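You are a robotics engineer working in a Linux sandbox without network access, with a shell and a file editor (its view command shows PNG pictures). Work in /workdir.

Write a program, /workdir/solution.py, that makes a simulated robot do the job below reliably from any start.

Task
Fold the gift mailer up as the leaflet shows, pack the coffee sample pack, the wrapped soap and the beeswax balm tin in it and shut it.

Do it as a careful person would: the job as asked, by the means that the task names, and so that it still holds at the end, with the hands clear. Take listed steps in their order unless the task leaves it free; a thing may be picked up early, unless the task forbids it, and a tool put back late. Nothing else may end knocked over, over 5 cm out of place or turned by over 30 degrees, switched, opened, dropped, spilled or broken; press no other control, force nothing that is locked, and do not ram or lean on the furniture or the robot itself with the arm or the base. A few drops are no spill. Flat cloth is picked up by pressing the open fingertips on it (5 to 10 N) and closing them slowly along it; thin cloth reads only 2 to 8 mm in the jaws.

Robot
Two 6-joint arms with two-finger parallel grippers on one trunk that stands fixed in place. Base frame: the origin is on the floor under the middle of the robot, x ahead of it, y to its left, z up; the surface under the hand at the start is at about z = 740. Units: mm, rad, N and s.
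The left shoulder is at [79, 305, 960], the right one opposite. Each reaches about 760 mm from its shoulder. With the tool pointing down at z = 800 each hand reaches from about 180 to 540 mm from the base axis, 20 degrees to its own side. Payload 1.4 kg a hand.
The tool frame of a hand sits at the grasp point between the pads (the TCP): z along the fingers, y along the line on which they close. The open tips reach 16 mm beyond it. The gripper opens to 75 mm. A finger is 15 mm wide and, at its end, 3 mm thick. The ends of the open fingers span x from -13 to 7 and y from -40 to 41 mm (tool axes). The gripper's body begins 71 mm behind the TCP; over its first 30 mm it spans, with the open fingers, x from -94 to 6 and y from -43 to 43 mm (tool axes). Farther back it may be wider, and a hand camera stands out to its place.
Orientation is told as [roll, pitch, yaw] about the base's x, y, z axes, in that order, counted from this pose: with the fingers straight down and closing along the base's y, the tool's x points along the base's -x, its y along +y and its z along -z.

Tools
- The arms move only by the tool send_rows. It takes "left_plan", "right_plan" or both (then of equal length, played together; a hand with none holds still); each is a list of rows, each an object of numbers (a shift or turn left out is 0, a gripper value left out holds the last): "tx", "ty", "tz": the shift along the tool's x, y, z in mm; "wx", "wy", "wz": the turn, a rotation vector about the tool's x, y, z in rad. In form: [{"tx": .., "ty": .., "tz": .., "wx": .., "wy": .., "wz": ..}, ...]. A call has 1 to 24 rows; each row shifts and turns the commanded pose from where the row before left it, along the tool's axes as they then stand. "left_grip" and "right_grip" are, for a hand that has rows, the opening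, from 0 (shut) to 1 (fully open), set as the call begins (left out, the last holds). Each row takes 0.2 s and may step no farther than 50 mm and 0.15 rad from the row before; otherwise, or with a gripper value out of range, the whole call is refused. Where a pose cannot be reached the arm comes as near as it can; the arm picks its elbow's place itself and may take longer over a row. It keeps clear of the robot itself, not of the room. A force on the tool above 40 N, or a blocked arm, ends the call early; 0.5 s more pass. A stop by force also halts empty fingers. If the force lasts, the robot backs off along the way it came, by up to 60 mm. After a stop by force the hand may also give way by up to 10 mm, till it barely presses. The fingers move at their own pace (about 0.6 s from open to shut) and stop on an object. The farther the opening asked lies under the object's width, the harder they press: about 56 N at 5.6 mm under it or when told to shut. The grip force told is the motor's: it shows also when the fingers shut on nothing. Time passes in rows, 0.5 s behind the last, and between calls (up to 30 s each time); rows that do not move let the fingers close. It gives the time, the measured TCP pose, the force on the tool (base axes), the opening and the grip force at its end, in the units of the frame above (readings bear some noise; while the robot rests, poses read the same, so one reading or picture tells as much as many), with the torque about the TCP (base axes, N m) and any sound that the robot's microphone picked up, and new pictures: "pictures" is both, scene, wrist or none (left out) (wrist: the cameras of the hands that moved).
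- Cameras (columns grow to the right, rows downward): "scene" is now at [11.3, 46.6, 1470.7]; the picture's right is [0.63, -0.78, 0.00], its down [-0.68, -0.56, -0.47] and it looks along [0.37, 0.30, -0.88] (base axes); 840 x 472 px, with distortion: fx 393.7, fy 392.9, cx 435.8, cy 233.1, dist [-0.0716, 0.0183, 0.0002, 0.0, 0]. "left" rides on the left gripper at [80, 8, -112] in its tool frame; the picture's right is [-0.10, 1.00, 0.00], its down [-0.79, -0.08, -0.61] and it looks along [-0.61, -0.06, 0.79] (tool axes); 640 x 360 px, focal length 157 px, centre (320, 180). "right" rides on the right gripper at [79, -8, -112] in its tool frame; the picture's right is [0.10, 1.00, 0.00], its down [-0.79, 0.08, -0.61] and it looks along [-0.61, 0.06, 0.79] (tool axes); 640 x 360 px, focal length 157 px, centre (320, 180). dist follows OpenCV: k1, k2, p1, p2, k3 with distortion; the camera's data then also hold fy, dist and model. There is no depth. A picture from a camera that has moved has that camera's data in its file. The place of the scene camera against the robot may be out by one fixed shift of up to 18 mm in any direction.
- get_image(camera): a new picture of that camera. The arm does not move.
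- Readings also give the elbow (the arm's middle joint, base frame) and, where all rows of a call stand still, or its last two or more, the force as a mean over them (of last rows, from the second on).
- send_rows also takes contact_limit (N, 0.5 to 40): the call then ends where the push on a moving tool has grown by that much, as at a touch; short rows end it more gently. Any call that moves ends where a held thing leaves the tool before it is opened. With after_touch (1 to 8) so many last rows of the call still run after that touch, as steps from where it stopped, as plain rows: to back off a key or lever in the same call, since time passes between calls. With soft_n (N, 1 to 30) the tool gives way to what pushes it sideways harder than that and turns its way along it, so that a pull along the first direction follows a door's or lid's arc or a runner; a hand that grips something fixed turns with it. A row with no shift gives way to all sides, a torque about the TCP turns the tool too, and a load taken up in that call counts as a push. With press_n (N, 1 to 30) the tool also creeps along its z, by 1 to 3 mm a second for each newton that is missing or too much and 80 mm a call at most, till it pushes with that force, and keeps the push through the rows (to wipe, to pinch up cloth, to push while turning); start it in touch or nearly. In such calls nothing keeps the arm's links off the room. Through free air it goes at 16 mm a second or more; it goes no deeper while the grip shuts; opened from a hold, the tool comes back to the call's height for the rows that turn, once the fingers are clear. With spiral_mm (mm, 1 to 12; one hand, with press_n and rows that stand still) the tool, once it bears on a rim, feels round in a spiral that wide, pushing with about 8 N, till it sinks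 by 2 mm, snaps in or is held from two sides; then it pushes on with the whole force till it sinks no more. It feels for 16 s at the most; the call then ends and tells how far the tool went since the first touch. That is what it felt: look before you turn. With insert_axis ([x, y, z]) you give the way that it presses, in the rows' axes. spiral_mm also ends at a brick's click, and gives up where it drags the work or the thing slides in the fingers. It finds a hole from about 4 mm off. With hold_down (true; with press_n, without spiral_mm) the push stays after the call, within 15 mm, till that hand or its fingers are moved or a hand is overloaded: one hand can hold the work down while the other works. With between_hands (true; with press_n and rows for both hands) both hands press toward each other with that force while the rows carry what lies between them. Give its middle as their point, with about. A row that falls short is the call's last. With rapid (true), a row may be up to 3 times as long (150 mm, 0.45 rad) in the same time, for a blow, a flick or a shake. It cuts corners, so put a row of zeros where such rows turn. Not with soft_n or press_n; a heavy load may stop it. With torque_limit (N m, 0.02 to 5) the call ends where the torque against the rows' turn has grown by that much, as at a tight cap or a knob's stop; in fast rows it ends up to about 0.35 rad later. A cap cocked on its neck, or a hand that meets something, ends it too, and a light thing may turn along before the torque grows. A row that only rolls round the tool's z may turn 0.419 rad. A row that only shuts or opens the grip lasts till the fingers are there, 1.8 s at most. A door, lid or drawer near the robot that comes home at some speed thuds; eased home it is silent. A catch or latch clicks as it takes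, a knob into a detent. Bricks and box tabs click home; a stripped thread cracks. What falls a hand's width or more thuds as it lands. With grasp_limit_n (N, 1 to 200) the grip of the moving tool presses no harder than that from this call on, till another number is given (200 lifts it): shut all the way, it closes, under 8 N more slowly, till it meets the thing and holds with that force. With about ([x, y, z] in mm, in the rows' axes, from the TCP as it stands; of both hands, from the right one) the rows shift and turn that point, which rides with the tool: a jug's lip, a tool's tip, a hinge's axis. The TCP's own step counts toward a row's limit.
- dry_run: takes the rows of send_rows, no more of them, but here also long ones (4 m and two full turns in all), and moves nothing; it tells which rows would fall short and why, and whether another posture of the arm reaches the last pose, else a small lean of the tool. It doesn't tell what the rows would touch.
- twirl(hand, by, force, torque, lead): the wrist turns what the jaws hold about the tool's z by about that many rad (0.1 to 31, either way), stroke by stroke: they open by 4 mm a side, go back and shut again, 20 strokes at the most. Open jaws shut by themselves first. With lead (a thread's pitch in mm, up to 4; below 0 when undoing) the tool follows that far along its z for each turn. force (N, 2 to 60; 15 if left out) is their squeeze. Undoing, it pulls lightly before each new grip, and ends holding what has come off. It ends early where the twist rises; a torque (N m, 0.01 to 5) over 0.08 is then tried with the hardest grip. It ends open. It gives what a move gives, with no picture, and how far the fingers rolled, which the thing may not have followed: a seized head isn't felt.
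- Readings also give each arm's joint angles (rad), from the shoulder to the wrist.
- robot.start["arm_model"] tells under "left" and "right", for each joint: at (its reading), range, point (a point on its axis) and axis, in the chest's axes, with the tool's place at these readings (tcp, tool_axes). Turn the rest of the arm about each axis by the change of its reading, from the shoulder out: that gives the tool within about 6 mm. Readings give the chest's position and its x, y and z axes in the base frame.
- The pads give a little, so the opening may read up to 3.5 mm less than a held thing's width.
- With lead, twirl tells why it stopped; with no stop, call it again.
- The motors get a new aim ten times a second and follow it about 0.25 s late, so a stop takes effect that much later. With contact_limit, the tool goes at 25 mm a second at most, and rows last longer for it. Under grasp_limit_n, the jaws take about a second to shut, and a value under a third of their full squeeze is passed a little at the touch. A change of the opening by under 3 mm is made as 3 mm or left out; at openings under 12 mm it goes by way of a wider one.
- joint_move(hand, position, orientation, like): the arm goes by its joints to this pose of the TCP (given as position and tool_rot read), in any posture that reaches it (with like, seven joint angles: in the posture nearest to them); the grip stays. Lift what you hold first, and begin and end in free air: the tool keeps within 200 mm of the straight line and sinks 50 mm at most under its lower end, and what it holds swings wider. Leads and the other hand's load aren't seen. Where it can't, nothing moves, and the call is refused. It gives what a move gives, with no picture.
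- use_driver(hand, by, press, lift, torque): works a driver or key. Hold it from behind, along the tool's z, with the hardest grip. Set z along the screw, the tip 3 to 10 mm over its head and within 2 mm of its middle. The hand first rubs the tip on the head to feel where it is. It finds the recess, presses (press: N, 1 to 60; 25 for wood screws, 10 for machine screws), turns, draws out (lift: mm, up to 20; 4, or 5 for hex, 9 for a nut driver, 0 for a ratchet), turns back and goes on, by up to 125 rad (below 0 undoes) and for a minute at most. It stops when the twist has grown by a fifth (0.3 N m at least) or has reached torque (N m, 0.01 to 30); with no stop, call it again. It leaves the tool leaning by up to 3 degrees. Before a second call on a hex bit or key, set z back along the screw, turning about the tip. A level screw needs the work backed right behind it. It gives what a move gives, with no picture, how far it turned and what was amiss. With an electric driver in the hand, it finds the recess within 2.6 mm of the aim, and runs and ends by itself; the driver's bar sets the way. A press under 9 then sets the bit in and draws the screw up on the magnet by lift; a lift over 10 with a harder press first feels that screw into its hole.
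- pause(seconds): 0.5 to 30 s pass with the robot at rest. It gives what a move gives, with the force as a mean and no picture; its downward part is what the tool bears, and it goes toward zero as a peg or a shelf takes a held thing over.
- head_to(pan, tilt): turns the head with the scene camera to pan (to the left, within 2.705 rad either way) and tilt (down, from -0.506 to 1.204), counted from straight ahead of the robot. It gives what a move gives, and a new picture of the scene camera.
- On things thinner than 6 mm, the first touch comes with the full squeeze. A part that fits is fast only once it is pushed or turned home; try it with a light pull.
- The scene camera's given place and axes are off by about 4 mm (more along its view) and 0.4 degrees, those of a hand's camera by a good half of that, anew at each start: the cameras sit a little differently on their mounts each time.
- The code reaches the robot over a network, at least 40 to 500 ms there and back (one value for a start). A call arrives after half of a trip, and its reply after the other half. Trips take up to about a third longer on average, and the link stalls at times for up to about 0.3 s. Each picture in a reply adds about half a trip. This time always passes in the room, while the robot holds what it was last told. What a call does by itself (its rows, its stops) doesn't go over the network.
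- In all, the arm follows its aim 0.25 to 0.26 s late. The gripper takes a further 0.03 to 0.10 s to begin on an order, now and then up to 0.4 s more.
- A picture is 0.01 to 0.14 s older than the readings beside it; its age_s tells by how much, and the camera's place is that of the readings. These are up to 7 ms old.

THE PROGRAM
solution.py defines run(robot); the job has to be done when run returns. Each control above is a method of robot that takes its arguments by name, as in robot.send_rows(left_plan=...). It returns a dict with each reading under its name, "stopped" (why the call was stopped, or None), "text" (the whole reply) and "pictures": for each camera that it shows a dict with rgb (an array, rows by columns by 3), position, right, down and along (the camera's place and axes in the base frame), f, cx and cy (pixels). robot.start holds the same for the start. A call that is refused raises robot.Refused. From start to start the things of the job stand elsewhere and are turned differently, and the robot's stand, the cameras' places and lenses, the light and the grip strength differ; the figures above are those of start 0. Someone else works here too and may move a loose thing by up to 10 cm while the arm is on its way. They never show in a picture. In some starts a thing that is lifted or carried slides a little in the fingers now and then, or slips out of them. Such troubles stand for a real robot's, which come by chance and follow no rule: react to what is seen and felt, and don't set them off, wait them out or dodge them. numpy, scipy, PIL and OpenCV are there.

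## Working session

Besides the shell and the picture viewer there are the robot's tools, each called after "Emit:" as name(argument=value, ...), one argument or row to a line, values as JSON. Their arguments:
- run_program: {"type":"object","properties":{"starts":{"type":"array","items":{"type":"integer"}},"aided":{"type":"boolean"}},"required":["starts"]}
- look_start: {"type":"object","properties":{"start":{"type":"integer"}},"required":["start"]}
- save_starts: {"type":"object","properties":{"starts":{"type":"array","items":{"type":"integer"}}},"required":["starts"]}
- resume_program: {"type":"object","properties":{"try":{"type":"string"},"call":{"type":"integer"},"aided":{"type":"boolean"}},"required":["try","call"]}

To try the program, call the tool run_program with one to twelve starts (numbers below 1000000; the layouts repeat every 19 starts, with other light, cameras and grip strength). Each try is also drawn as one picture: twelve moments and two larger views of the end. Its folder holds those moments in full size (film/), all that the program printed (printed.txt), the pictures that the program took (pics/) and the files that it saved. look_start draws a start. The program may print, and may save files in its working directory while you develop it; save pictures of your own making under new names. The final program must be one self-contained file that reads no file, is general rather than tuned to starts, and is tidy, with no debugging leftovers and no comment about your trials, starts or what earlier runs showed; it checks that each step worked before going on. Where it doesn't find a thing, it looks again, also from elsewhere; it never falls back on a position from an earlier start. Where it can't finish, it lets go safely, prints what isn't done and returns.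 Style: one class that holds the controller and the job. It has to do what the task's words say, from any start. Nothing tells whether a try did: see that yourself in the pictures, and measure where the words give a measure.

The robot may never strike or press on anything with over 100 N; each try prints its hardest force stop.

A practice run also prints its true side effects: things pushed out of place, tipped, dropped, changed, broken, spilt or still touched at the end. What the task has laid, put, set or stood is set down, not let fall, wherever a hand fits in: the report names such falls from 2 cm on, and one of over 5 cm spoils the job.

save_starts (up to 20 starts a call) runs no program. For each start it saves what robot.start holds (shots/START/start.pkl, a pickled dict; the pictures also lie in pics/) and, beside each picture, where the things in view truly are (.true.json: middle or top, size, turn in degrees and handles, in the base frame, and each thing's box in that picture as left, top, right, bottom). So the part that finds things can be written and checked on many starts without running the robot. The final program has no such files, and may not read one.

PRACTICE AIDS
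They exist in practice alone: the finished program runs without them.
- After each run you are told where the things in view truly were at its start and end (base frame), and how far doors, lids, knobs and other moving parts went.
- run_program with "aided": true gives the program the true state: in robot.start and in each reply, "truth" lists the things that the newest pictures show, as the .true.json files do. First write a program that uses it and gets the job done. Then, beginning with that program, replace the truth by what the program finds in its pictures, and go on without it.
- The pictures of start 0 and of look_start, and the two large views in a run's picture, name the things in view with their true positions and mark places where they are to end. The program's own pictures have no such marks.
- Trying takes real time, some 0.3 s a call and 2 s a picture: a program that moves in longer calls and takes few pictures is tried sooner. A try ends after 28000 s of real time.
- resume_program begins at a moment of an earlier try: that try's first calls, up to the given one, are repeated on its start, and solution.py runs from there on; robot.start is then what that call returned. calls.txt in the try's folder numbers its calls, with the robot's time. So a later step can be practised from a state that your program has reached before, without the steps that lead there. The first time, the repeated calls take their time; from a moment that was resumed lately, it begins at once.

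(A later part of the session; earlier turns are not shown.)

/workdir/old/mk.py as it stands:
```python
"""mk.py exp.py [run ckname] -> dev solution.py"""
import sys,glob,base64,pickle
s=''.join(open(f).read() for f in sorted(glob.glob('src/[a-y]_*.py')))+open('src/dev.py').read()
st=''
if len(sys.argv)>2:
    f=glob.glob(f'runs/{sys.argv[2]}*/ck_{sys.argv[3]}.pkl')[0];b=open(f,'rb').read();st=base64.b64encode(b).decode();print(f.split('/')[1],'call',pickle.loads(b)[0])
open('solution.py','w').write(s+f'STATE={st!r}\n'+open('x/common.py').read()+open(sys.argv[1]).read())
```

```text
truly, at the end (base frame, mm): gift mailer middle [408.0, 88.0, 741.0], turned -82.0 degrees; gift mailer right wall top middle [421.0, 4.0, 795.0], turned to 83.3 degrees (shut 90.0, open 0.0); gift mailer right lid wing middle [417.0, 11.0, 784.0], turned to 88.8 degrees (shut 90.0, open 0.0); gift mailer right outer wall middle [421.0, 1.0, 768.0], turned to 89.5 degrees (shut 90.0, open 0.0); gift mailer right inner wall middle [420.0, 8.0, 770.0], turned to 95.9 degrees (shut 90.0, open 0.0); gift mailer lid middle [409.0, 89.0, 802.0], turned to 79.3 degrees (shut 90.0, open 0.0); gift mailer tuck flap middle [363.0, 82.0, 787.0], turned to 98.4 degrees (shut 90.0, open 0.0); gift mailer front wall middle [359.0, 81.0, 768.0], turned to 89.2 degrees (shut 90.0, open 0.0); gift mailer left lid wing middle [395.0, 163.0, 784.0], turned to 92.2 degrees (shut 90.0, open 0.0); gift mailer left wall top middle [396.0, 173.0, 794.0], turned to 94.0 degrees (shut 90.0, open 0.0); goods board middle [382.0, -285.0, 744.0], turned 91.0 degrees; gift mailer left inner wall middle [396.0, 169.0, 768.0], turned to 85.2 degrees (shut 90.0, open 0.0); gift mailer left outer wall middle [395.0, 176.0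, 768.0], turned to 89.5 degrees (shut 90.0, open 0.0); checked napkin middle [577.0, 571.0, 765.0], its own corners [[546.0, 574.0, 741.0], [606.0, 498.0, 745.0], [652.0, 574.0, 779.0], [488.0, 603.0, 742.0]], 20% lying open
truly, parts that move: gift mailer left front ear turns from 90 (shut) to 0 (open) degrees: -0 at the start, -13 to 155.7 on the way, 89.4 at the end; gift mailer left outer wall turns from 90 (shut) to 0 (open) degrees: -0 at the start, -0 to 90.5 on the way, 89.5 at the end; gift mailer left wall top turns from 90 (shut) to 0 (open) degrees: -0 at the start, -0 to 98.7 on the way, 94 at the end; gift mailer front wall turns from 90 (shut) to 0 (open) degrees: 0 at the start, 0 to 142.6 on the way, 89.2 at the end; gift mailer left inner wall turns from 90 (shut) to 0 (open) degrees: -0 at the start, -0 to 109 on the way, 85.2 at the end; gift mailer left back ear turns from 90 (shut) to 0 (open) degrees: 0 at the start, -3.7 to 141 on the way, 89.4 at the end; gift mailer back wall turns from 90 (shut) to 0 (open) degrees: -0 at the start, -0 to 137.2 on the way, 91.2 at the end; gift mailer right front ear turns from 90 (shut) to 0 (open) degrees: -0 at the start, -13 to 149.3 on the way, 89.4 at the end
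The mailer is folded, packed and shut.

start 204: the program ran to its end; ended at 1065 s after 666 calls; force stops 0; side effects: none; picture: runs/112_start204/film.png
truly, at the start (base frame, mm): gift mailer middle [331.0, 241.0, 741.0], turned -49.0 degrees; coffee sample pack middle [441.0, -227.0, 756.0], turned -120.0 degrees; gift mailer inside top [334.0, 244.0, 743.0], turned -49.0 degrees; wrapped soap middle [365.0, -183.0, 756.0], turned -120.0 degrees; beeswax balm tin middle [302.0, -147.0, 756.0], turned -120.0 degrees; gift mailer back wall middle [388.0, 291.0, 741.0], turned to -0.0 degrees (shut 90.0, open 0.0); gift mailer right outer wall middle [405.0, 154.0, 741.0], turned to -0.0 degrees (shut 90.0, open 0.0); gift mailer right back ear middle [456.0, 209.0, 741.0], turned to 0.0 degrees (shut 90.0, open 0.0); goods board middle [375.0, -189.0, 744.0], turned -120.0 degrees; gift mailer right wall top middle [425.0, 131.0, 741.0], turned to -0.0 degrees (shut 90.0, open 0.0); gift mailer front wall middle [274.0, 193.0, 741.0], turned to 0.0 degrees (shut 90.0, open 0.0); gift mailer right front ear middle [343.0, 113.0, 741.0], turned to -0.0 degrees (shut 90.0, open 0.0); gift mailer right inner wall middle [444.0, 109.0, 741.0], turned to 0.0 degrees (shut 90.0, open 0.0); gift mailer lid middle [444.0, 339.0, 741.0], turned to -0.0 degrees (shut 90.0, open 0.0); gift mailer right lid wing middle [507.0, 266.0, 741.0], turned to 0.0 degrees (shut 90.0, open 0.0); gift mailer left back ear middle [318.0, 370.0, 741.0], turned to 0.0 degrees (shut 90.0, open 0.0)
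truly, at the end (base frame, mm): gift mailer right wall top middle [425.0, 1.0, 795.0], turned to 81.9 degrees (shut 90.0, open 0.0); gift mailer right lid wing middle [425.0, 9.0, 773.0], turned to 88.8 degrees (shut 90.0, open 0.0); gift mailer right outer wall middle [425.0, -2.0, 768.0], turned to 89.5 degrees (shut 90.0, open 0.0); gift mailer right inner wall middle [424.0, 5.0, 770.0], turned to 97.3 degrees (shut 90.0, open 0.0); gift mailer lid middle [418.0, 86.0, 792.0], turned to 91.4 degrees (shut 90.0, open 0.0); gift mailer front wall middle [369.0, 82.0, 768.0], turned to 89.2 degrees (shut 90.0, open 0.0); goods board middle [376.0, -189.0, 744.0], turned -120.0 degrees; gift mailer back wall middle [466.0, 90.0, 768.0], turned to 91.3 degrees (shut 90.0, open 0.0); gift mailer left wall top middle [411.0, 171.0, 794.0], turned to 94.9 degrees (shut 90.0, open 0.0); gift mailer left lid wing middle [412.0, 161.0, 773.0], turned to 94.6 degrees (shut 90.0, open 0.0); gift mailer left inner wall middle [411.0, 167.0, 768.0], turned to 84.3 degrees (shut 90.0, open 0.0); gift mailer left outer wall middle [410.0, 174.0, 768.0], turned to 89.5 degrees (shut 90.0, open 0.0); checked napkin middle [527.0, 671.0, 765.0], its own corners [[496.0, 674.0, 741.0], [556.0, 598.0, 745.0], [602.0, 674.0, 779.0], [438.0, 703.0, 742.0]], 20% lying open; yellow t-shirt middle [537.0, -385.0, 773.0], its own corners (two of the hem, then the upper outer ends) [[540.0, -451.0, 741.0], [542.0, -395.0, 741.0], [635.0, -357.0, 741.0], [459.0, -443.0, 746.0]], the middle of its top edge [543.0, -303.0, 742.0], 20% lying open; mailer leaflet middle [757.0, 72.0, 873.0], turned -84.0 degrees
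truly, parts that move: gift mailer back wall turns from 90 (shut) to 0 (open) degrees: -0 at the start, -0 to 137.7 on the way, 91.3 at the end; gift mailer right outer wall turns from 90 (shut) to 0 (open) degrees: -0 at the start, -0 to 90.5 on the way, 89.5 at the end; gift mailer right back ear turns from 90 (shut) to 0 (open) degrees: 0 at the start, -4.4 to 141.2 on the way, 89.4 at the end; gift mailer right wall top turns from 90 (shut) to 0 (open) degrees: -0 at the start, -0 to 98.7 on the way, 81.9 at the end; gift mailer front wall turns from 90 (shut) to 0 (open) degrees: 0 at the start, 0 to 142.4 on the way, 89.2 at the end; gift mailer right front ear turns from 90 (shut) to 0 (open) degrees: -0 at the start, -12.4 to 155.8 on the way, 89.4 at the end; gift mailer right inner wall turns from 90 (shut) to 0 (open) degrees: 0 at the start, 0 to 101.1 on the way, 97.3 at the end; gift mailer lid turns from 90 (shut) to 0 (open) degrees: -0 at the start, -1.9 to 91.5 on the way, 91.4 at the end
The mailer is folded, packed and shut.

start 205: the program ran to its end; ended at 1016 s after 668 calls; force stops 1, the hardest at 40 N; side effects: none; picture: runs/112_start205/film.png
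truly, at the start (base frame, mm): gift mailer middle [347.0, 152.0, 741.0], turned -101.0 degrees; coffee sample pack middle [457.0, -180.0, 756.0], turned -83.0 degrees; gift mailer inside top [351.0, 151.0, 743.0], turned -101.0 degrees; wrapped soap middle [371.0, -191.0, 756.0], turned -83.0 degrees; beeswax balm tin middle [298.0, -200.0, 756.0], turned -83.0 degrees; gift mailer front wall middle [273.0, 167.0, 741.0], turned to 0.0 degrees (shut 90.0, open 0.0); gift mailer right outer wall middle [324.0, 39.0, 741.0], turned to -0.0 degrees (shut 90.0, open 0.0); gift mailer right front ear middle [254.0, 62.0, 741.0], turned to -0.0 degrees (shut 90.0, open 0.0); goods board middle [383.0, -190.0, 744.0], turned -83.0 degrees; gift mailer back wall middle [421.0, 138.0, 741.0], turned to -0.0 degrees (shut 90.0, open 0.0); gift mailer right wall top middle [319.0, 10.0, 741.0], turned to -0.0 degrees (shut 90.0, open 0.0); gift mailer right inner wall middle [313.0, -18.0, 741.0], turned to 0.0 degrees (shut 90.0, open 0.0); gift mailer right back ear middle [399.0, 34.0, 741.0], turned to 0.0 degrees (shut 90.0, open 0.0); gift mailer left front ear middle [294.0, 270.0, 741.0], turned to -0.0 degrees (shut 90.0, open 0.0); gift mailer left outer wall middle [369.0, 265.0, 741.0], turned to -0.0 degrees (shut 90.0, open 0.0); gift mailer left back ear middle [440.0, 242.0, 741.0], turned to 0.0 degrees (shut 90.0, open 0.0)
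truly, at the end (base frame, mm): gift mailer right wall top middle [410.0, 4.0, 795.0], turned to 81.7 degrees (shut 90.0, open 0.0); gift mailer right lid wing middle [410.0, 12.0, 773.0], turned to 89.3 degrees (shut 90.0, open 0.0); gift mailer right outer wall middle [410.0, 1.0, 768.0], turned to 89.5 degrees (shut 90.0, open 0.0); gift mailer right inner wall middle [409.0, 8.0, 770.0], turned to 97.4 degrees (shut 90.0, open 0.0); gift mailer lid middle [402.0, 89.0, 792.0], turned to 91.4 degrees (shut 90.0, open 0.0); gift mailer front wall middle [353.0, 85.0, 768.0], turned to 89.2 degrees (shut 90.0, open 0.0); goods board middle [383.0, -189.0, 744.0], turned -83.0 degrees; gift mailer left wall top middle [394.0, 174.0, 795.0], turned to 86.0 degrees (shut 90.0, open 0.0); gift mailer left inner wall middle [394.0, 170.0, 769.0], turned to 93.2 degrees (shut 90.0, open 0.0); gift mailer left outer wall middle [394.0, 177.0, 768.0], turned to 89.5 degrees (shut 90.0, open 0.0); checked napkin middle [527.0, 621.0, 765.0], its own corners [[496.0, 624.0, 741.0], [556.0, 548.0, 745.0], [602.0, 624.0, 779.0], [438.0, 653.0, 742.0]], 20% lying open; mailer leaflet middle [717.0, 46.0, 873.0], turned -108.0 degrees
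truly, parts that move: gift mailer front wall turns from 90 (shut) to 0 (open) degrees: 0 at the start, 0 to 143.4 on the way, 89.2 at the end; gift mailer right outer wall turns from 90 (shut) to 0 (open) degrees: -0 at the start, -0.1 to 90.5 on the way, 89.5 at the end; gift mailer right front ear turns from 90 (shut) to 0 (open) degrees: -0 at the start, -14.6 to 150.4 on the way, 89.4 at the end; gift mailer back wall turns from 90 (shut) to 0 (open) degrees: -0 at the start, -0 to 137.1 on the way, 91.3 at the end; gift mailer right wall top turns from 90 (shut) to 0 (open) degrees: -0 at the start, -0.1 to 98.7 on the way, 81.7 at the end; gift mailer right inner wall turns from 90 (shut) to 0 (open) degrees: 0 at the start, 0 to 108.5 on the way, 97.4 at the end; gift mailer right back ear turns from 90 (shut) to 0 (open) degrees: 0 at the start, -3.6 to 139.4 on the way, 89.4 at the end; gift mailer left front ear turns from 90 (shut) to 0 (open) degrees: -0 at the start, -14.6 to 165.5 on the way, 89.4 at the end
Could not pack the beeswax balm tin this time: the beeswax balm tin is not in the fingers.
The mailer is folded, packed and shut.

start 206: the program ran to its end; ended at 1197 s after 737 calls; force stops 0; side effects: none; picture: runs/112_start206/film.png
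truly, at the start (base frame, mm): gift mailer middle [337.0, 110.0, 741.0], turned 139.0 degrees; coffee sample pack middle [479.0, -204.0, 756.0], turned -86.0 degrees; gift mailer inside top [334.0, 106.0, 743.0], turned 139.0 degrees; wrapped soap middle [392.0, -211.0, 756.0], turned -86.0 degrees; beeswax balm tin middle [319.0, -217.0, 756.0], turned -86.0 degrees; goods board middle [404.0, -210.0, 744.0], turned -86.0 degrees; gift mailer back wall middle [288.0, 52.0, 741.0], turned to -0.0 degrees (shut 90.0, open 0.0); gift mailer front wall middle [386.0, 167.0, 741.0], turned to 0.0 degrees (shut 90.0, open 0.0); gift mailer right outer wall middle [250.0, 184.0, 741.0], turned to -0.0 degrees (shut 90.0, open 0.0); gift mailer right back ear middle [208.0, 122.0, 741.0], turned to 0.0 degrees (shut 90.0, open 0.0); gift mailer right front ear middle [305.0, 235.0, 741.0], turned to -0.0 degrees (shut 90.0, open 0.0); gift mailer left lid wing middle [312.0, -67.0, 741.0], turned to 0.0 degrees (shut 90.0, open 0.0); gift mailer right wall top middle [227.0, 204.0, 741.0], turned to -0.0 degrees (shut 90.0, open 0.0); gift mailer lid middle [240.0, -4.0, 741.0], turned to -0.0 degrees (shut 90.0, open 0.0); gift mailer left outer wall middle [424.0, 35.0, 741.0], turned to -0.0 degrees (shut 90.0, open 0.0); gift mailer left back ear middle [369.0, -16.0, 741.0], turned to 0.0 degrees (shut 90.0, open 0.0)
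truly, at the end (base frame, mm): gift mailer inside top [398.0, 105.0, 743.0], turned -86.0 degrees; gift mailer right wall top middle [400.0, 19.0, 795.0], turned to 83.6 degrees (shut 90.0, open 0.0); gift mailer right outer wall middle [400.0, 16.0, 768.0], turned to 89.5 degrees (shut 90.0, open 0.0); gift mailer right lid wing middle [400.0, 28.0, 773.0], turned to 91.3 degrees (shut 90.0, open 0.0); gift mailer right inner wall middle [400.0, 23.0, 770.0], turned to 95.6 degrees (shut 90.0, open 0.0); gift mailer lid middle [394.0, 104.0, 792.0], turned to 91.4 degrees (shut 90.0, open 0.0); gift mailer front wall middle [345.0, 101.0, 768.0], turned to 89.2 degrees (shut 90.0, open 0.0); gift mailer tuck flap middle [348.0, 101.0, 767.0], turned to 88.1 degrees (shut 90.0, open 0.0); goods board middle [404.0, -210.0, 744.0], turned -86.0 degrees; gift mailer back wall middle [442.0, 108.0, 768.0], turned to 91.3 degrees (shut 90.0, open 0.0); gift mailer left wall top middle [388.0, 189.0, 794.0], turned to 95.0 degrees (shut 90.0, open 0.0); gift mailer left lid wing middle [389.0, 181.0, 773.0], turned to 90.3 degrees (shut 90.0, open 0.0); gift mailer left outer wall middle [388.0, 193.0, 768.0], turned to 89.5 degrees (shut 90.0, open 0.0); gift mailer left inner wall middle [388.0, 186.0, 768.0], turned to 84.1 degrees (shut 90.0, open 0.0); checked napkin middle [477.0, 671.0, 765.0], its own corners [[446.0, 674.0, 741.0], [506.0, 598.0, 745.0], [552.0, 674.0, 779.0], [388.0, 703.0, 742.0]], 20% lying open; yellow t-shirt middle [487.0, -385.0, 773.0], its own corners (two of the hem, then the upper outer ends) [[490.0, -451.0, 741.0], [492.0, -395.0, 741.0], [585.0, -357.0, 741.0], [409.0, -443.0, 746.0]], the middle of its top edge [493.0, -303.0, 742.0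], 20% lying open
truly, parts that move: gift mailer back wall turns from 90 (shut) to 0 (open) degrees: -0 at the start, -0 to 137.1 on the way, 91.3 at the end; gift mailer front wall turns from 90 (shut) to 0 (open) degrees: 0 at the start, 0 to 144.3 on the way, 89.2 at the end; gift mailer right outer wall turns from 90 (shut) to 0 (open) degrees: -0 at the start, -0 to 90.5 on the way, 89.5 at the end; gift mailer right back ear turns from 90 (shut) to 0 (open) degrees: 0 at the start, -3.5 to 140.7 on the way, 89.4 at the end; gift mailer right front ear turns from 90 (shut) to 0 (open) degrees: -0 at the start, -17.6 to 154.5 on the way, 89.4 at the end; gift mailer left lid wing turns from 90 (shut) to 0 (open) degrees: 0 at the start, -0.2 to 155.9 on the way, 90.3 at the end; gift mailer right wall top turns from 90 (shut) to 0 (open) degrees: -0 at the start, -0 to 99.5 on the way, 83.6 at the end; gift mailer lid turns from 90 (shut) to 0 (open) degrees: -0 at the start, -2 to 91.5 on the way, 91.4 at the end
The mailer is folded, packed and shut.

start 207: the program ran to its end; ended at 1060 s after 652 calls; force stops 0; side effects: none; picture: runs/112_start207/film.png
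truly, at the start (base frame, mm): gift mailer middle [367.0, 133.0, 741.0], turned -81.0 degrees; coffee sample pack middle [437.0, -128.0, 756.0], turned -81.0 degrees; gift mailer inside top [371.0, 134.0, 743.0], turned -81.0 degrees; wrapped soap middle [351.0, -141.0, 756.0], turned -81.0 degrees; beeswax balm tin middle [279.0, -152.0, 756.0], turned -81.0 degrees; gift mailer front wall middle [293.0, 122.0, 741.0], turned to 0.0 degrees (shut 90.0, open 0.0); goods board middle [363.0, -139.0, 744.0], turned -81.0 degrees; gift mailer left front ear middle [278.0, 227.0, 741.0], turned to -0.0 degrees (shut 90.0, open 0.0); gift mailer right front ear middle [310.0, 17.0, 741.0], turned to -0.0 degrees (shut 90.0, open 0.0); gift mailer right inner wall middle [393.0, -39.0, 741.0], turned to 0.0 degrees (shut 90.0, open 0.0); gift mailer left outer wall middle [349.0, 247.0, 741.0], turned to -0.0 degrees (shut 90.0, open 0.0); gift mailer right outer wall middle [384.0, 19.0, 741.0], turned to -0.0 degrees (shut 90.0, open 0.0); gift mailer right wall top middle [389.0, -10.0, 741.0], turned to -0.0 degrees (shut 90.0, open 0.0); gift mailer back wall middle [442.0, 144.0, 741.0], turned to -0.0 degrees (shut 90.0, open 0.0); gift mailer left wall top middle [345.0, 276.0, 741.0], turned to -0.0 degrees (shut 90.0, open 0.0); gift mailer left back ear middle [424.0, 249.0, 741.0], turned to 0.0 degrees (shut 90.0, open 0.0)
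truly, at the end (base frame, mm): gift mailer inside top [405.0, 89.0, 743.0], turned -87.0 degrees; gift mailer right wall top middle [406.0, 3.0, 795.0], turned to 84.8 degrees (shut 90.0, open 0.0); gift mailer right lid wing middle [407.0, 12.0, 773.0], turned to 91.9 degrees (shut 90.0, open 0.0); gift mailer right outer wall middle [407.0, 0.0, 768.0], turned to 89.5 degrees (shut 90.0, open 0.0); gift mailer right inner wall middle [406.0, 7.0, 769.0], turned to 94.4 degrees (shut 90.0, open 0.0); gift mailer lid middle [402.0, 88.0, 792.0], turned to 91.4 degrees (shut 90.0, open 0.0); goods board middle [363.0, -139.0, 744.0], turned -81.0 degrees; gift mailer front wall middle [352.0, 85.0, 768.0], turned to 89.2 degrees (shut 90.0, open 0.0); gift mailer left wall top middle [397.0, 173.0, 795.0], turned to 86.2 degrees (shut 90.0, open 0.0); gift mailer left inner wall middle [397.0, 170.0, 769.0], turned to 93.0 degrees (shut 90.0, open 0.0); gift mailer left outer wall middle [396.0, 177.0, 768.0], turned to 89.5 degrees (shut 90.0, open 0.0); checked napkin middle [527.0, 671.0, 765.0], its own corners [[496.0, 674.0, 741.0], [556.0, 598.0, 745.0], [602.0, 674.0, 779.0], [438.0, 703.0, 742.0]], 20% lying open; mailer leaflet middle [719.0, 18.0, 873.0], turned -86.0 degrees; yellow t-shirt middle [537.0, -385.0, 773.0], its own corners (two of the hem, then the upper outer ends) [[540.0, -451.0, 741.0], [542.0, -395.0, 741.0], [635.0, -357.0, 741.0], [459.0, -443.0, 746.0]], the middle of its top edge [543.0, -303.0, 742.0], 20% lying open
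truly, parts that move: gift mailer front wall turns from 90 (shut) to 0 (open) degrees: 0 at the start, 0 to 144 on the way, 89.2 at the end; gift mailer left front ear turns from 90 (shut) to 0 (open) degrees: -0 at the start, -16.8 to 152.9 on the way, 89.4 at the end; gift mailer right front ear turns from 90 (shut) to 0 (open) degrees: -0 at the start, -16.8 to 153.9 on the way, 89.4 at the end; gift mailer right inner wall turns from 90 (shut) to 0 (open) degrees: 0 at the start, 0 to 107.1 on the way, 94.4 at the end; gift mailer left outer wall turns from 90 (shut) to 0 (open) degrees: -0 at the start, -0 to 90.5 on the way, 89.5 at the end; gift mailer right outer wall turns from 90 (shut) to 0 (open) degrees: -0 at the start, -0 to 90.5 on the way, 89.5 at the end; gift mailer right wall top turns from 90 (shut) to 0 (open) degrees: -0 at the start, -0 to 98.9 on the way, 84.8 at the end; gift mailer back wall turns from 90 (shut) to 0 (open) degrees: -0 at the start, -0.1 to 137 on the way, 91.2 at the end
The mailer is folded, packed and shut.
```

View /workdir/runs/112_start199/film.png

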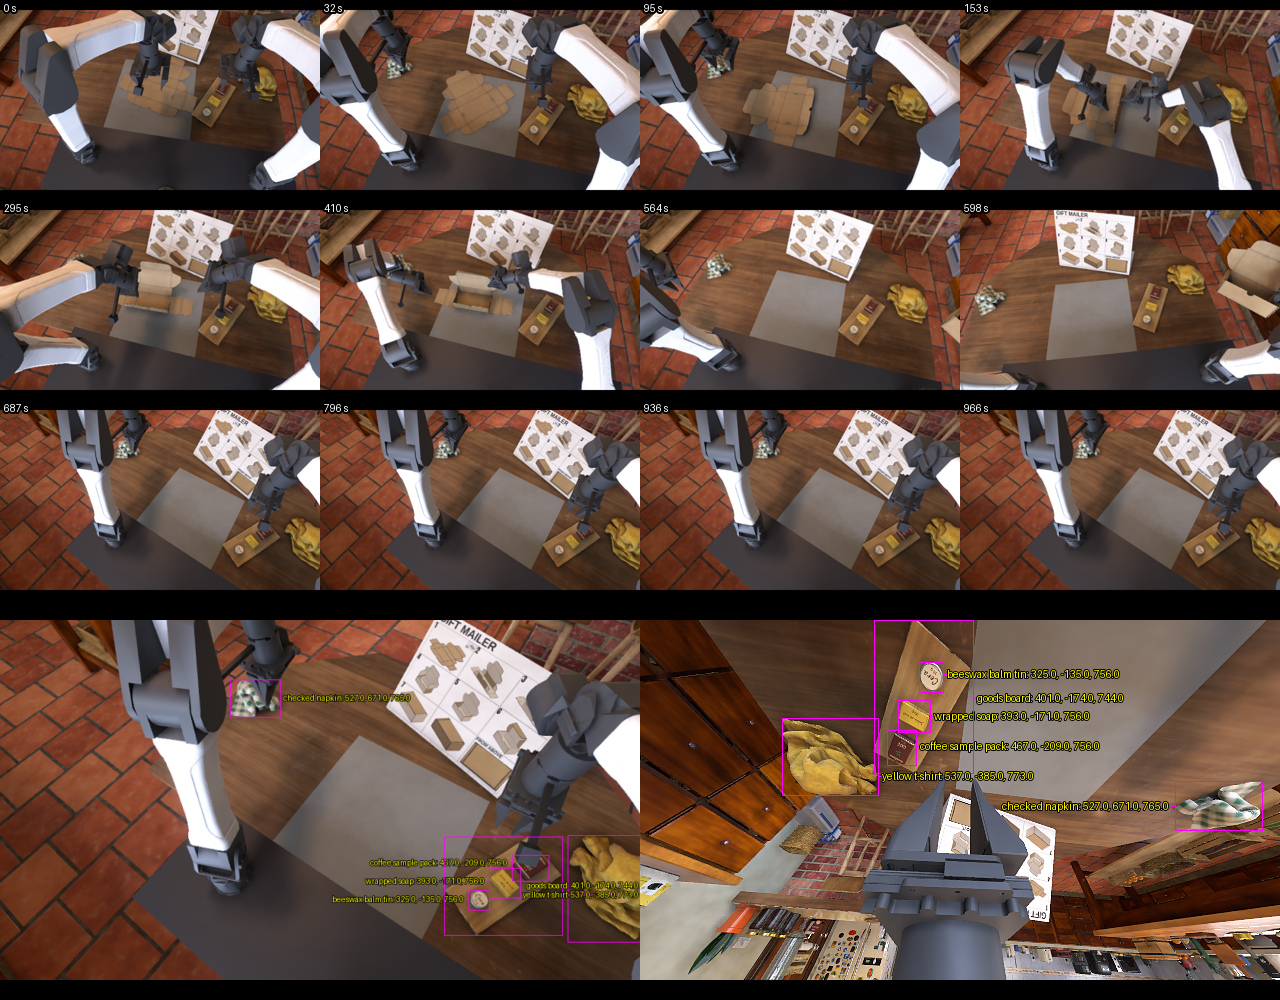

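View /workdir/runs/112_start203/film.png

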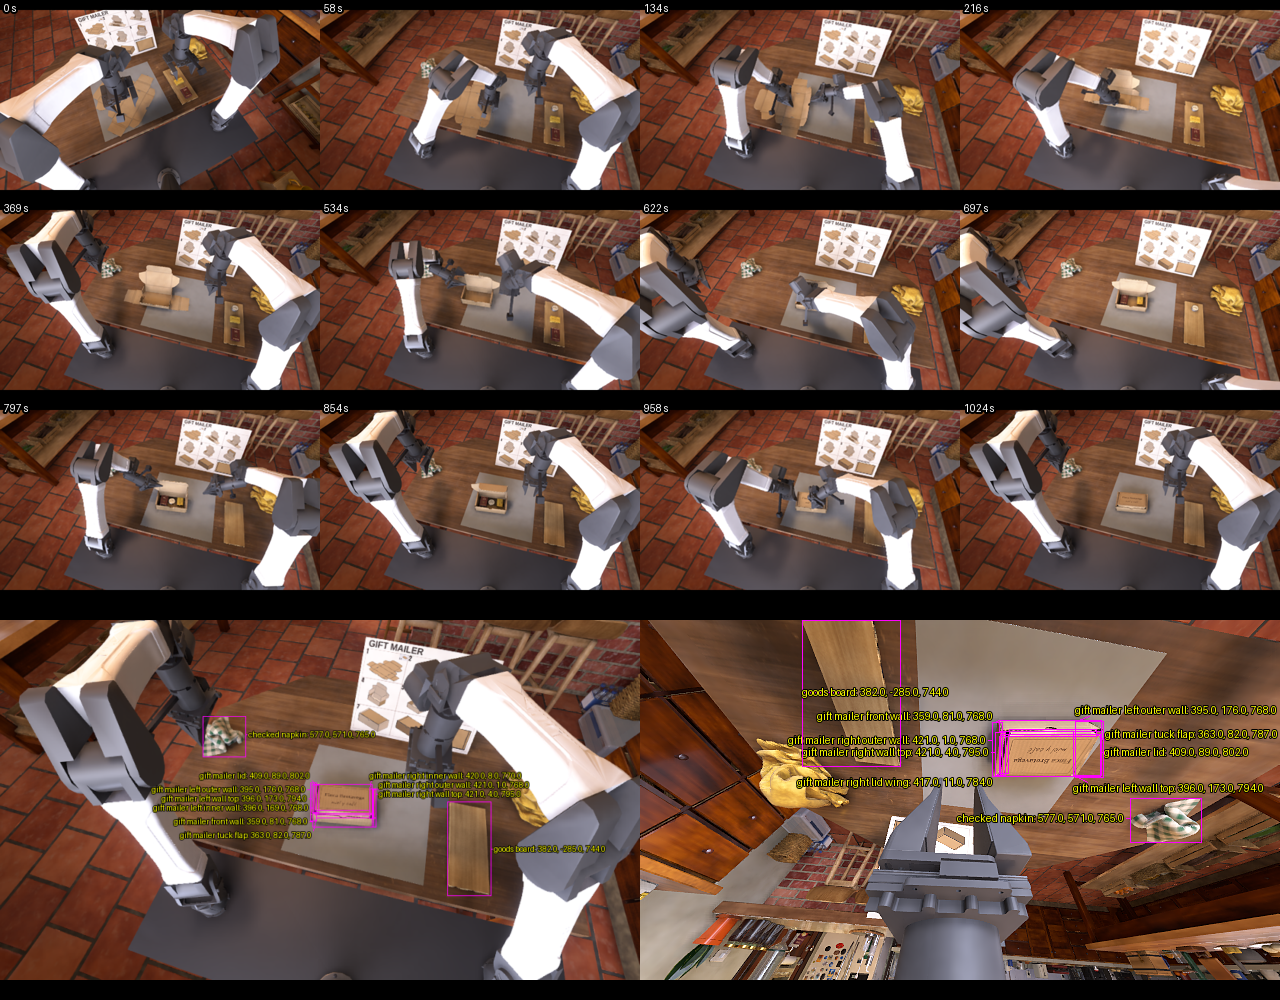

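```bash
cd /workdir; ls runs/112_start199 runs/112_start199/pics | head -150 | tr '\n' ' '; echo; head -5 runs/112_start199/calls.txt | cut -c1-300; grep -n -i "stop" runs/112_start199/calls.txt | cut -c1-300 | head
```

```text
runs/112_start199: calls.txt film film.png pics printed.txt solution.py  runs/112_start199/pics: 000_left.json 000_left.png 000_right.json 000_right.png 000_scene.json 000_scene.png 002_scene.json 002_scene.png 003_scene.json 003_scene.png 006_scene.json 006_scene.png 009_left.json 009_left.png 010_right.json 010_right.png 018_scene.json 018_scene.png 020_left.json 020_left.png 021_right.json 021_right.png 030_scene.json 030_scene.png 032_left.json 032_left.png 033_right.json 033_right.png 041_scene.json 041_scene.png 043_left.json 043_left.png 060_left.json 060_left.png 063_scene.json 063_scene.png 064_left.json 064_left.png 065_right.json 065_right.png 067_left.json 067_left.png 085_left.json 085_left.png 087_scene.json 087_scene.png 088_left.json 088_left.png 089_right.json 089_right.png 091_left.json 091_left.png 096_right.json 096_right.png 120_left.json 120_left.png 144_scene.json 144_scene.png 145_left.json 145_left.png 146_right.json 146_right.png 150_left.json 150_left.png 162_scene.json 162_scene.png 164_left.json 164_left.png 168_right.json 168_right.png 171_right.json 171_right.png 193_right.json 193_right.png 195_right.json 195_right.png 218_scene.json 218_scene.png 219_left.json 219_left.png 220_right.json 220_right.png 222_right.json 222_right.png 227_left.json 227_left.png 230_left.json 230_left.png 251_left.json 251_left.png 254_left.json 254_left.png 276_scene.json 276_scene.png 277_left.json 277_left.png 278_right.json 278_right.png 280_right.json 280_right.png 291_left.json 291_left.png 298_left.json 298_left.png 306_left.json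 306_left.png 330_scene.json 330_scene.png 331_left.json 331_left.png 332_right.json 332_right.png 334_left.json 334_left.png 343_right.json 343_right.png 350_right.json 350_right.png 377_scene.json 377_scene.png 378_left.json 378_left.png 379_right.json 379_right.png 382_scene.json 382_scene.png 383_scene.json 383_scene.png 384_left.json 384_left.png 385_right.json 385_right.png 388_scene.json 388_scene.png 389_scene.json 389_scene.png 390_left.json 390_left.png 391_right.json 391_right.png 398_scene.json 
1 3.2 s send_rows
2 4.3 s head_to
3 4.5 s get_image
4 10.9 s send_rows
5 10.9 s get_image
```

```bash
cd /workdir && cat sh.py; sed -n 333,384p runs/112_start199/calls.txt | tr '\n' ';'; echo; ls runs/112_start203/pics | grep png | tail -22 | tr '\n' ' '; echo; tail -62 runs/112_start203/calls.txt | tr '\n' ';'; cat y/base.py | head -5; cat mk.py
```

```text
"""sh.py RUN START n[:cam]... -> v/a.png with overlays"""
from tk import *
import sys
L=load(sys.argv[1],sys.argv[2]);ims=[];j=job(17)
for n in sys.argv[3:]:
    e=[e for e in L if e['n']==int(n)][0];j,s=restore(e,j);j.doubt('box',(3,3,2));j.fit([s]);ims.append(cv2.resize(draw(j,s),(640,360)))
    print(n,e['name'],[f"{h[0]} {j.tip(h).round()}" for h in HANDS])
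mont(ims,'v/a.png',2)
333 521.8 s send_rows;334 522.5 s send_rows;335 524.4 s send_rows;336 526.0 s send_rows;337 529.6 s send_rows;338 529.7 s get_image;339 529.8 s get_image;340 530.0 s get_image;341 563.6 s send_rows;342 564.9 s head_to;343 565.0 s get_image;344 565.2 s get_image;345 565.3 s get_image;346 596.1 s send_rows;347 597.7 s head_to;348 597.9 s get_image;349 598.0 s get_image;350 598.1 s get_image;351 629.0 s send_rows;352 629.9 s send_rows;353 630.7 s send_rows;354 632.0 s send_rows;355 635.6 s send_rows;356 635.7 s get_image;357 656.4 s send_rows;358 657.9 s head_to;359 658.0 s get_image;360 662.9 s send_rows;361 668.3 s send_rows;362 670.7 s send_rows;363 670.8 s get_image;364 671.9 s send_rows;365 672.9 s send_rows;366 673.7 s send_rows;367 676.6 s send_rows;368 678.0 s pause;369 678.8 s send_rows;370 680.2 s send_rows;371 681.6 s send_rows;372 682.4 s send_rows;373 687.0 s send_rows;374 687.1 s get_image;375 692.4 s send_rows;376 697.8 s send_rows;377 697.9 s get_image;378 699.0 s send_rows;379 700.0 s send_rows;380 700.8 s send_rows;381 703.8 s send_rows;382 705.2 s pause;383 706.0 s send_rows;384 707.3 s send_rows;
531_scene.png 532_left.png 533_right.png 535_left.png 545_right.png 568_scene.png 569_left.png 570_right.png 572_right.png 581_left.png 606_scene.png 607_left.png 608_right.png 610_left.png 615_right.png 650_scene.png 651_left.png 652_right.png 654_left.png 666_scene.png 667_left.png 668_right.png 
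560 909.2 s get_image;561 909.5 s get_image;562 909.8 s get_image;563 916.9 s send_rows;564 917.0 s get_image;565 918.5 s send_rows;566 919.4 s send_rows;567 921.9 s send_rows;568 925.3 s send_rows;569 925.5 s get_image;570 927.0 s send_rows;571 928.2 s send_rows;572 929.3 s send_rows;573 930.8 s send_rows;574 931.9 s send_rows;575 933.2 s send_rows;576 934.1 s send_rows;577 935.1 s send_rows;578 936.0 s send_rows;579 936.8 s send_rows;580 937.7 s send_rows;581 938.6 s send_rows;582 939.4 s send_rows;583 940.3 s send_rows;584 941.2 s send_rows;585 942.0 s send_rows;586 942.9 s send_rows;587 943.8 s send_rows;588 944.7 s send_rows;589 945.6 s send_rows;590 946.5 s send_rows;591 947.4 s send_rows;592 948.2 s send_rows;593 949.1 s send_rows;594 951.2 s send_rows;595 953.6 s send_rows;596 954.7 s send_rows;597 956.0 s send_rows;598 957.7 s send_rows;599 966.3 s pause;600 970.0 s send_rows;601 973.9 s send_rows;602 977.3 s send_rows;603 977.5 s get_image;604 977.7 s get_image;605 978.0 s get_image;606 989.4 s send_rows;607 989.6 s get_image;608 990.9 s send_rows;609 991.8 s send_rows;610 992.7 s send_rows;611 995.6 s send_rows;612 999.9 s send_rows;613 1001.3 s send_rows;614 1003.4 s send_rows;615 1012.0 s pause;616 1015.7 s send_rows;617 1019.4 s send_rows;618 1022.9 s send_rows;619 1023.0 s get_image;620 1023.3 s get_image;621 1023.5 s get_image;def _look(s,*c,**k):
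    try: return MailerJob.look(s,*c,**k)
    finally: print(' look',s.robot.n,*[x[0] for x in c],f'{s.share:.2f}',s.tstr())
def _survey(s,*a):
    try: return MailerJob.survey(s,*a)
"""mk.py exp.py STOP [run ckname] -> dev solution.py"""
import sys,glob,base64,pickle
s=''.join(open(f).read() for f in sorted(glob.glob('src/[a-y]_*.py')))
st=''
if len(sys.argv)>3:
    f=glob.glob(f'runs/{sys.argv[3]}*/ck_{sys.argv[4]}.pkl')[0];b=open(f,'rb').read();st=base64.b64encode(b).decode();print(f.split('/')[1],'call',pickle.loads(b)[0])
open('solution.py','w').write(s+f'\nSTOP={sys.argv[2]}\nSTATE={st!r}\n'+open('src/dev.py').read().replace('exec(DEVX)',open(sys.argv[1]).read()))
compile(open('solution.py').read(),'solution.py','exec')
```

```bash
cd /workdir && cat > mp.py <<'E'
"""mp.py DIR names... -> v/a.png"""
import sys,cv2,numpy as np
ims=[]
for n in sys.argv[2:]:
    im=cv2.resize(cv2.imread(f'runs/{sys.argv[1]}/pics/{n}.png'),(640,360));cv2.putText(im,n,(5,20),0,.6,(0,255,255),2);ims.append(im)
while len(ims)%2: ims.append(ims[0]*0)
cv2.imwrite('v/a.png',np.vstack([np.hstack(ims[i:i+2]) for i in range(0,len(ims),2)]))
E
python mp.py 112_start199 330_scene 343_right 350_right 377_scene 378_left 379_right; sed -n 296,337p runs/112_start199/calls.txt | tr '\n' ';'; cp v/a.png v/b.png;  python mp.py 112_start203 606_scene 650_scene 651_left 652_right 666_scene 668_right
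```

```text
296 475.8 s send_rows;297 476.0 s get_image;298 477.4 s send_rows;299 478.6 s send_rows;300 479.3 s send_rows;301 480.4 s send_rows;302 481.4 s pause;303 482.8 s send_rows;304 485.0 s send_rows;305 485.1 s get_image;306 486.6 s send_rows;307 487.4 s send_rows;308 489.4 s send_rows;309 490.1 s send_rows;310 491.7 s send_rows;311 493.9 s send_rows;312 494.0 s get_image;313 497.4 s send_rows;314 498.8 s send_rows;315 500.3 s send_rows;316 501.5 s send_rows;317 502.5 s send_rows;318 503.6 s send_rows;319 504.6 s send_rows;320 505.9 s send_rows;321 506.7 s send_rows;322 507.7 s send_rows;323 508.7 s send_rows;324 509.4 s send_rows;325 511.0 s send_rows;326 512.1 s send_rows;327 513.3 s send_rows;328 514.5 s send_rows;329 517.2 s send_rows;330 518.0 s send_rows;331 519.4 s send_rows;332 520.8 s send_rows;333 521.8 s send_rows;334 522.5 s send_rows;335 524.4 s send_rows;336 526.0 s send_rows;337 529.6 s send_rows;
```

View /workdir/v/b.png

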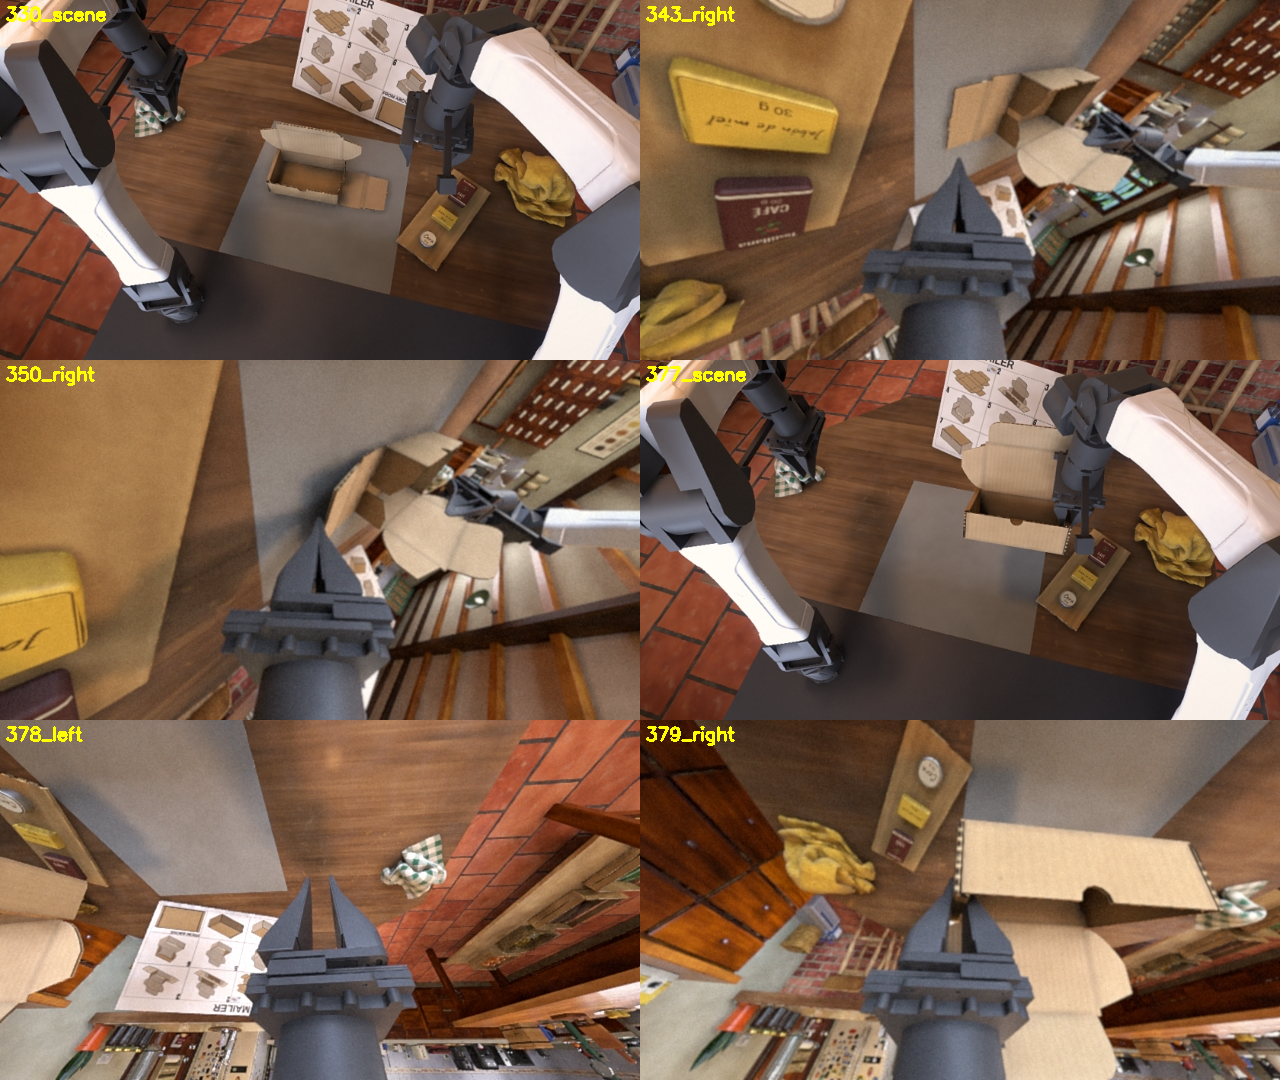

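View /workdir/v/a.png

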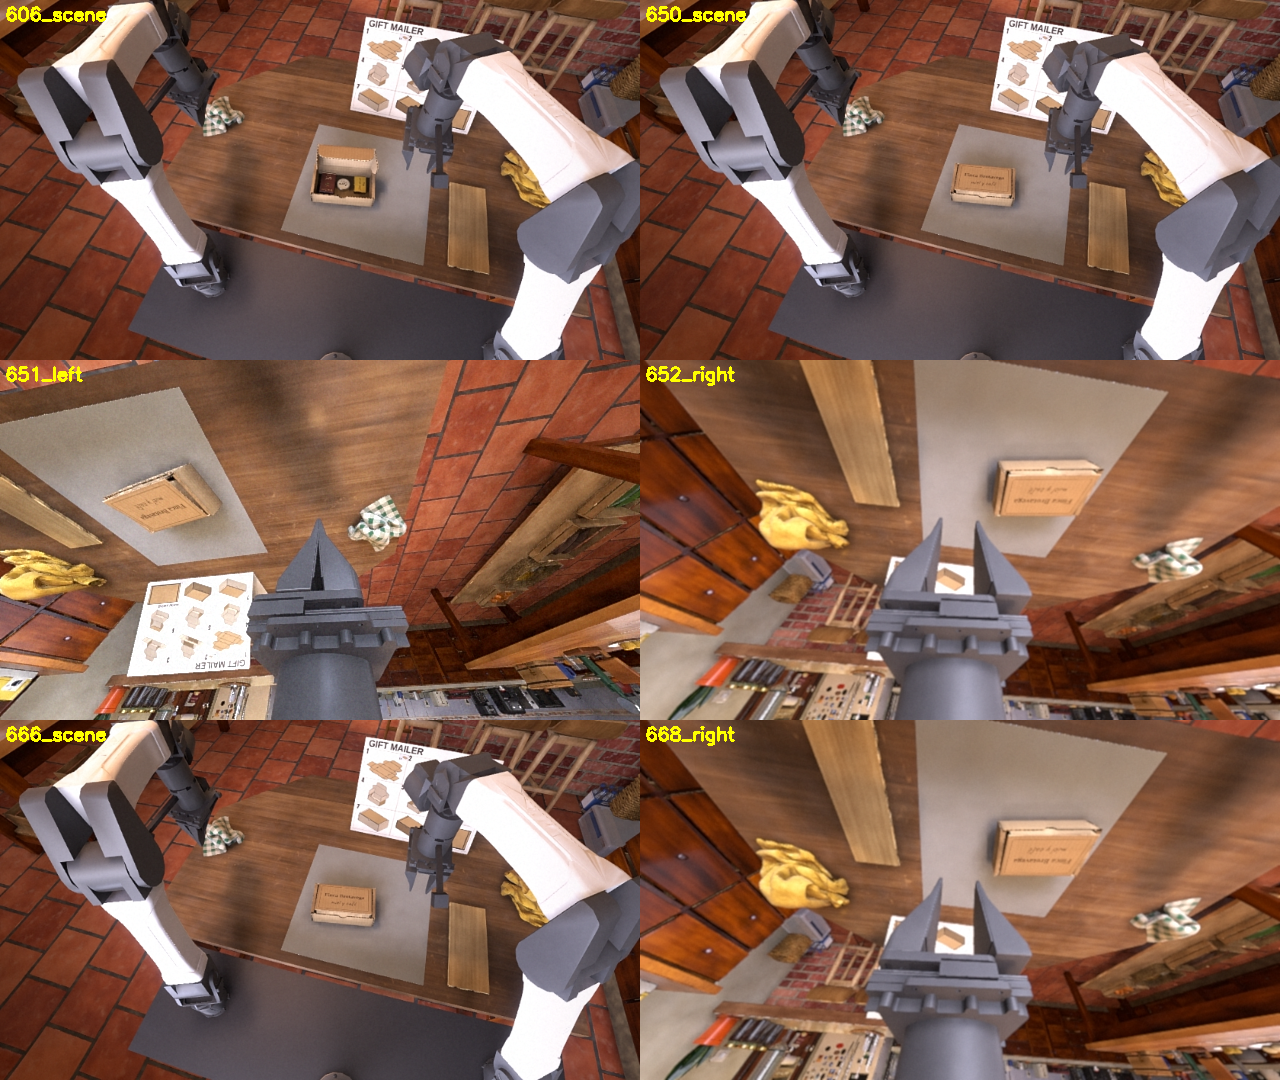

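```bash
cd /workdir && python - <<'E'
import cv2,numpy as np
d='runs/112_start203/pics/'
def crop(n,x,y,w=128,h=96):
    im=cv2.imread(d+n+'.png');c=cv2.resize(im[max(y-h//2,0):y+h//2,max(x-w//2,0):x+w//2],(640,480),interpolation=cv2.INTER_CUBIC);cv2.putText(c,n,(5,20),0,.6,(0,255,255),2);return c
a=[crop('531_scene',450,235),crop('606_scene',450,235),cv2.resize(cv2.imread(d+'610_left.png'),(640,480)),cv2.resize(cv2.imread(d+'615_right.png'),(640,480))]
cv2.imwrite('v/a.png',np.vstack([np.hstack(a[:2]),np.hstack(a[2:])]))
E
cat y/main.py; cat y/base.py y/main.py > y/run.py; python mk.py y/run.py 99
```

```text
def main(j):
    j.__dict__.setdefault('packed',set());j.__dict__.setdefault('tries',collections.Counter());j.__dict__.setdefault('count',0)
    if j.done>=0 and not j.__dict__.get('overview'): sh=j.robot.start;c=dict(name='scene',place=vec(0,0,1400),axes=np.diag([1.,-1,-1]));j.overview=c,j.gaze(c)
    try:
        if j.done<0: j.get_ready();j.done=0
        while True:
            i,st=next(((i,st) for i,st in enumerate(j.steps()) if not st[1]),(99,None))
            if i>=STOP: break
            j.stage=st[0];j.peek=i+1 in PEEK;print('--',st[0]);j.advance()
            j.done=next((i for i,st in enumerate(j.steps()) if not st[1]),19)
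            j.check(str(j.robot.n))
        print('DONE',j.robot.n,j.reading['t'],{k:v for k,v in j.tries.items() if v>1})
    except Setback as e: print('NOT DONE',e)
PEEK=()
```

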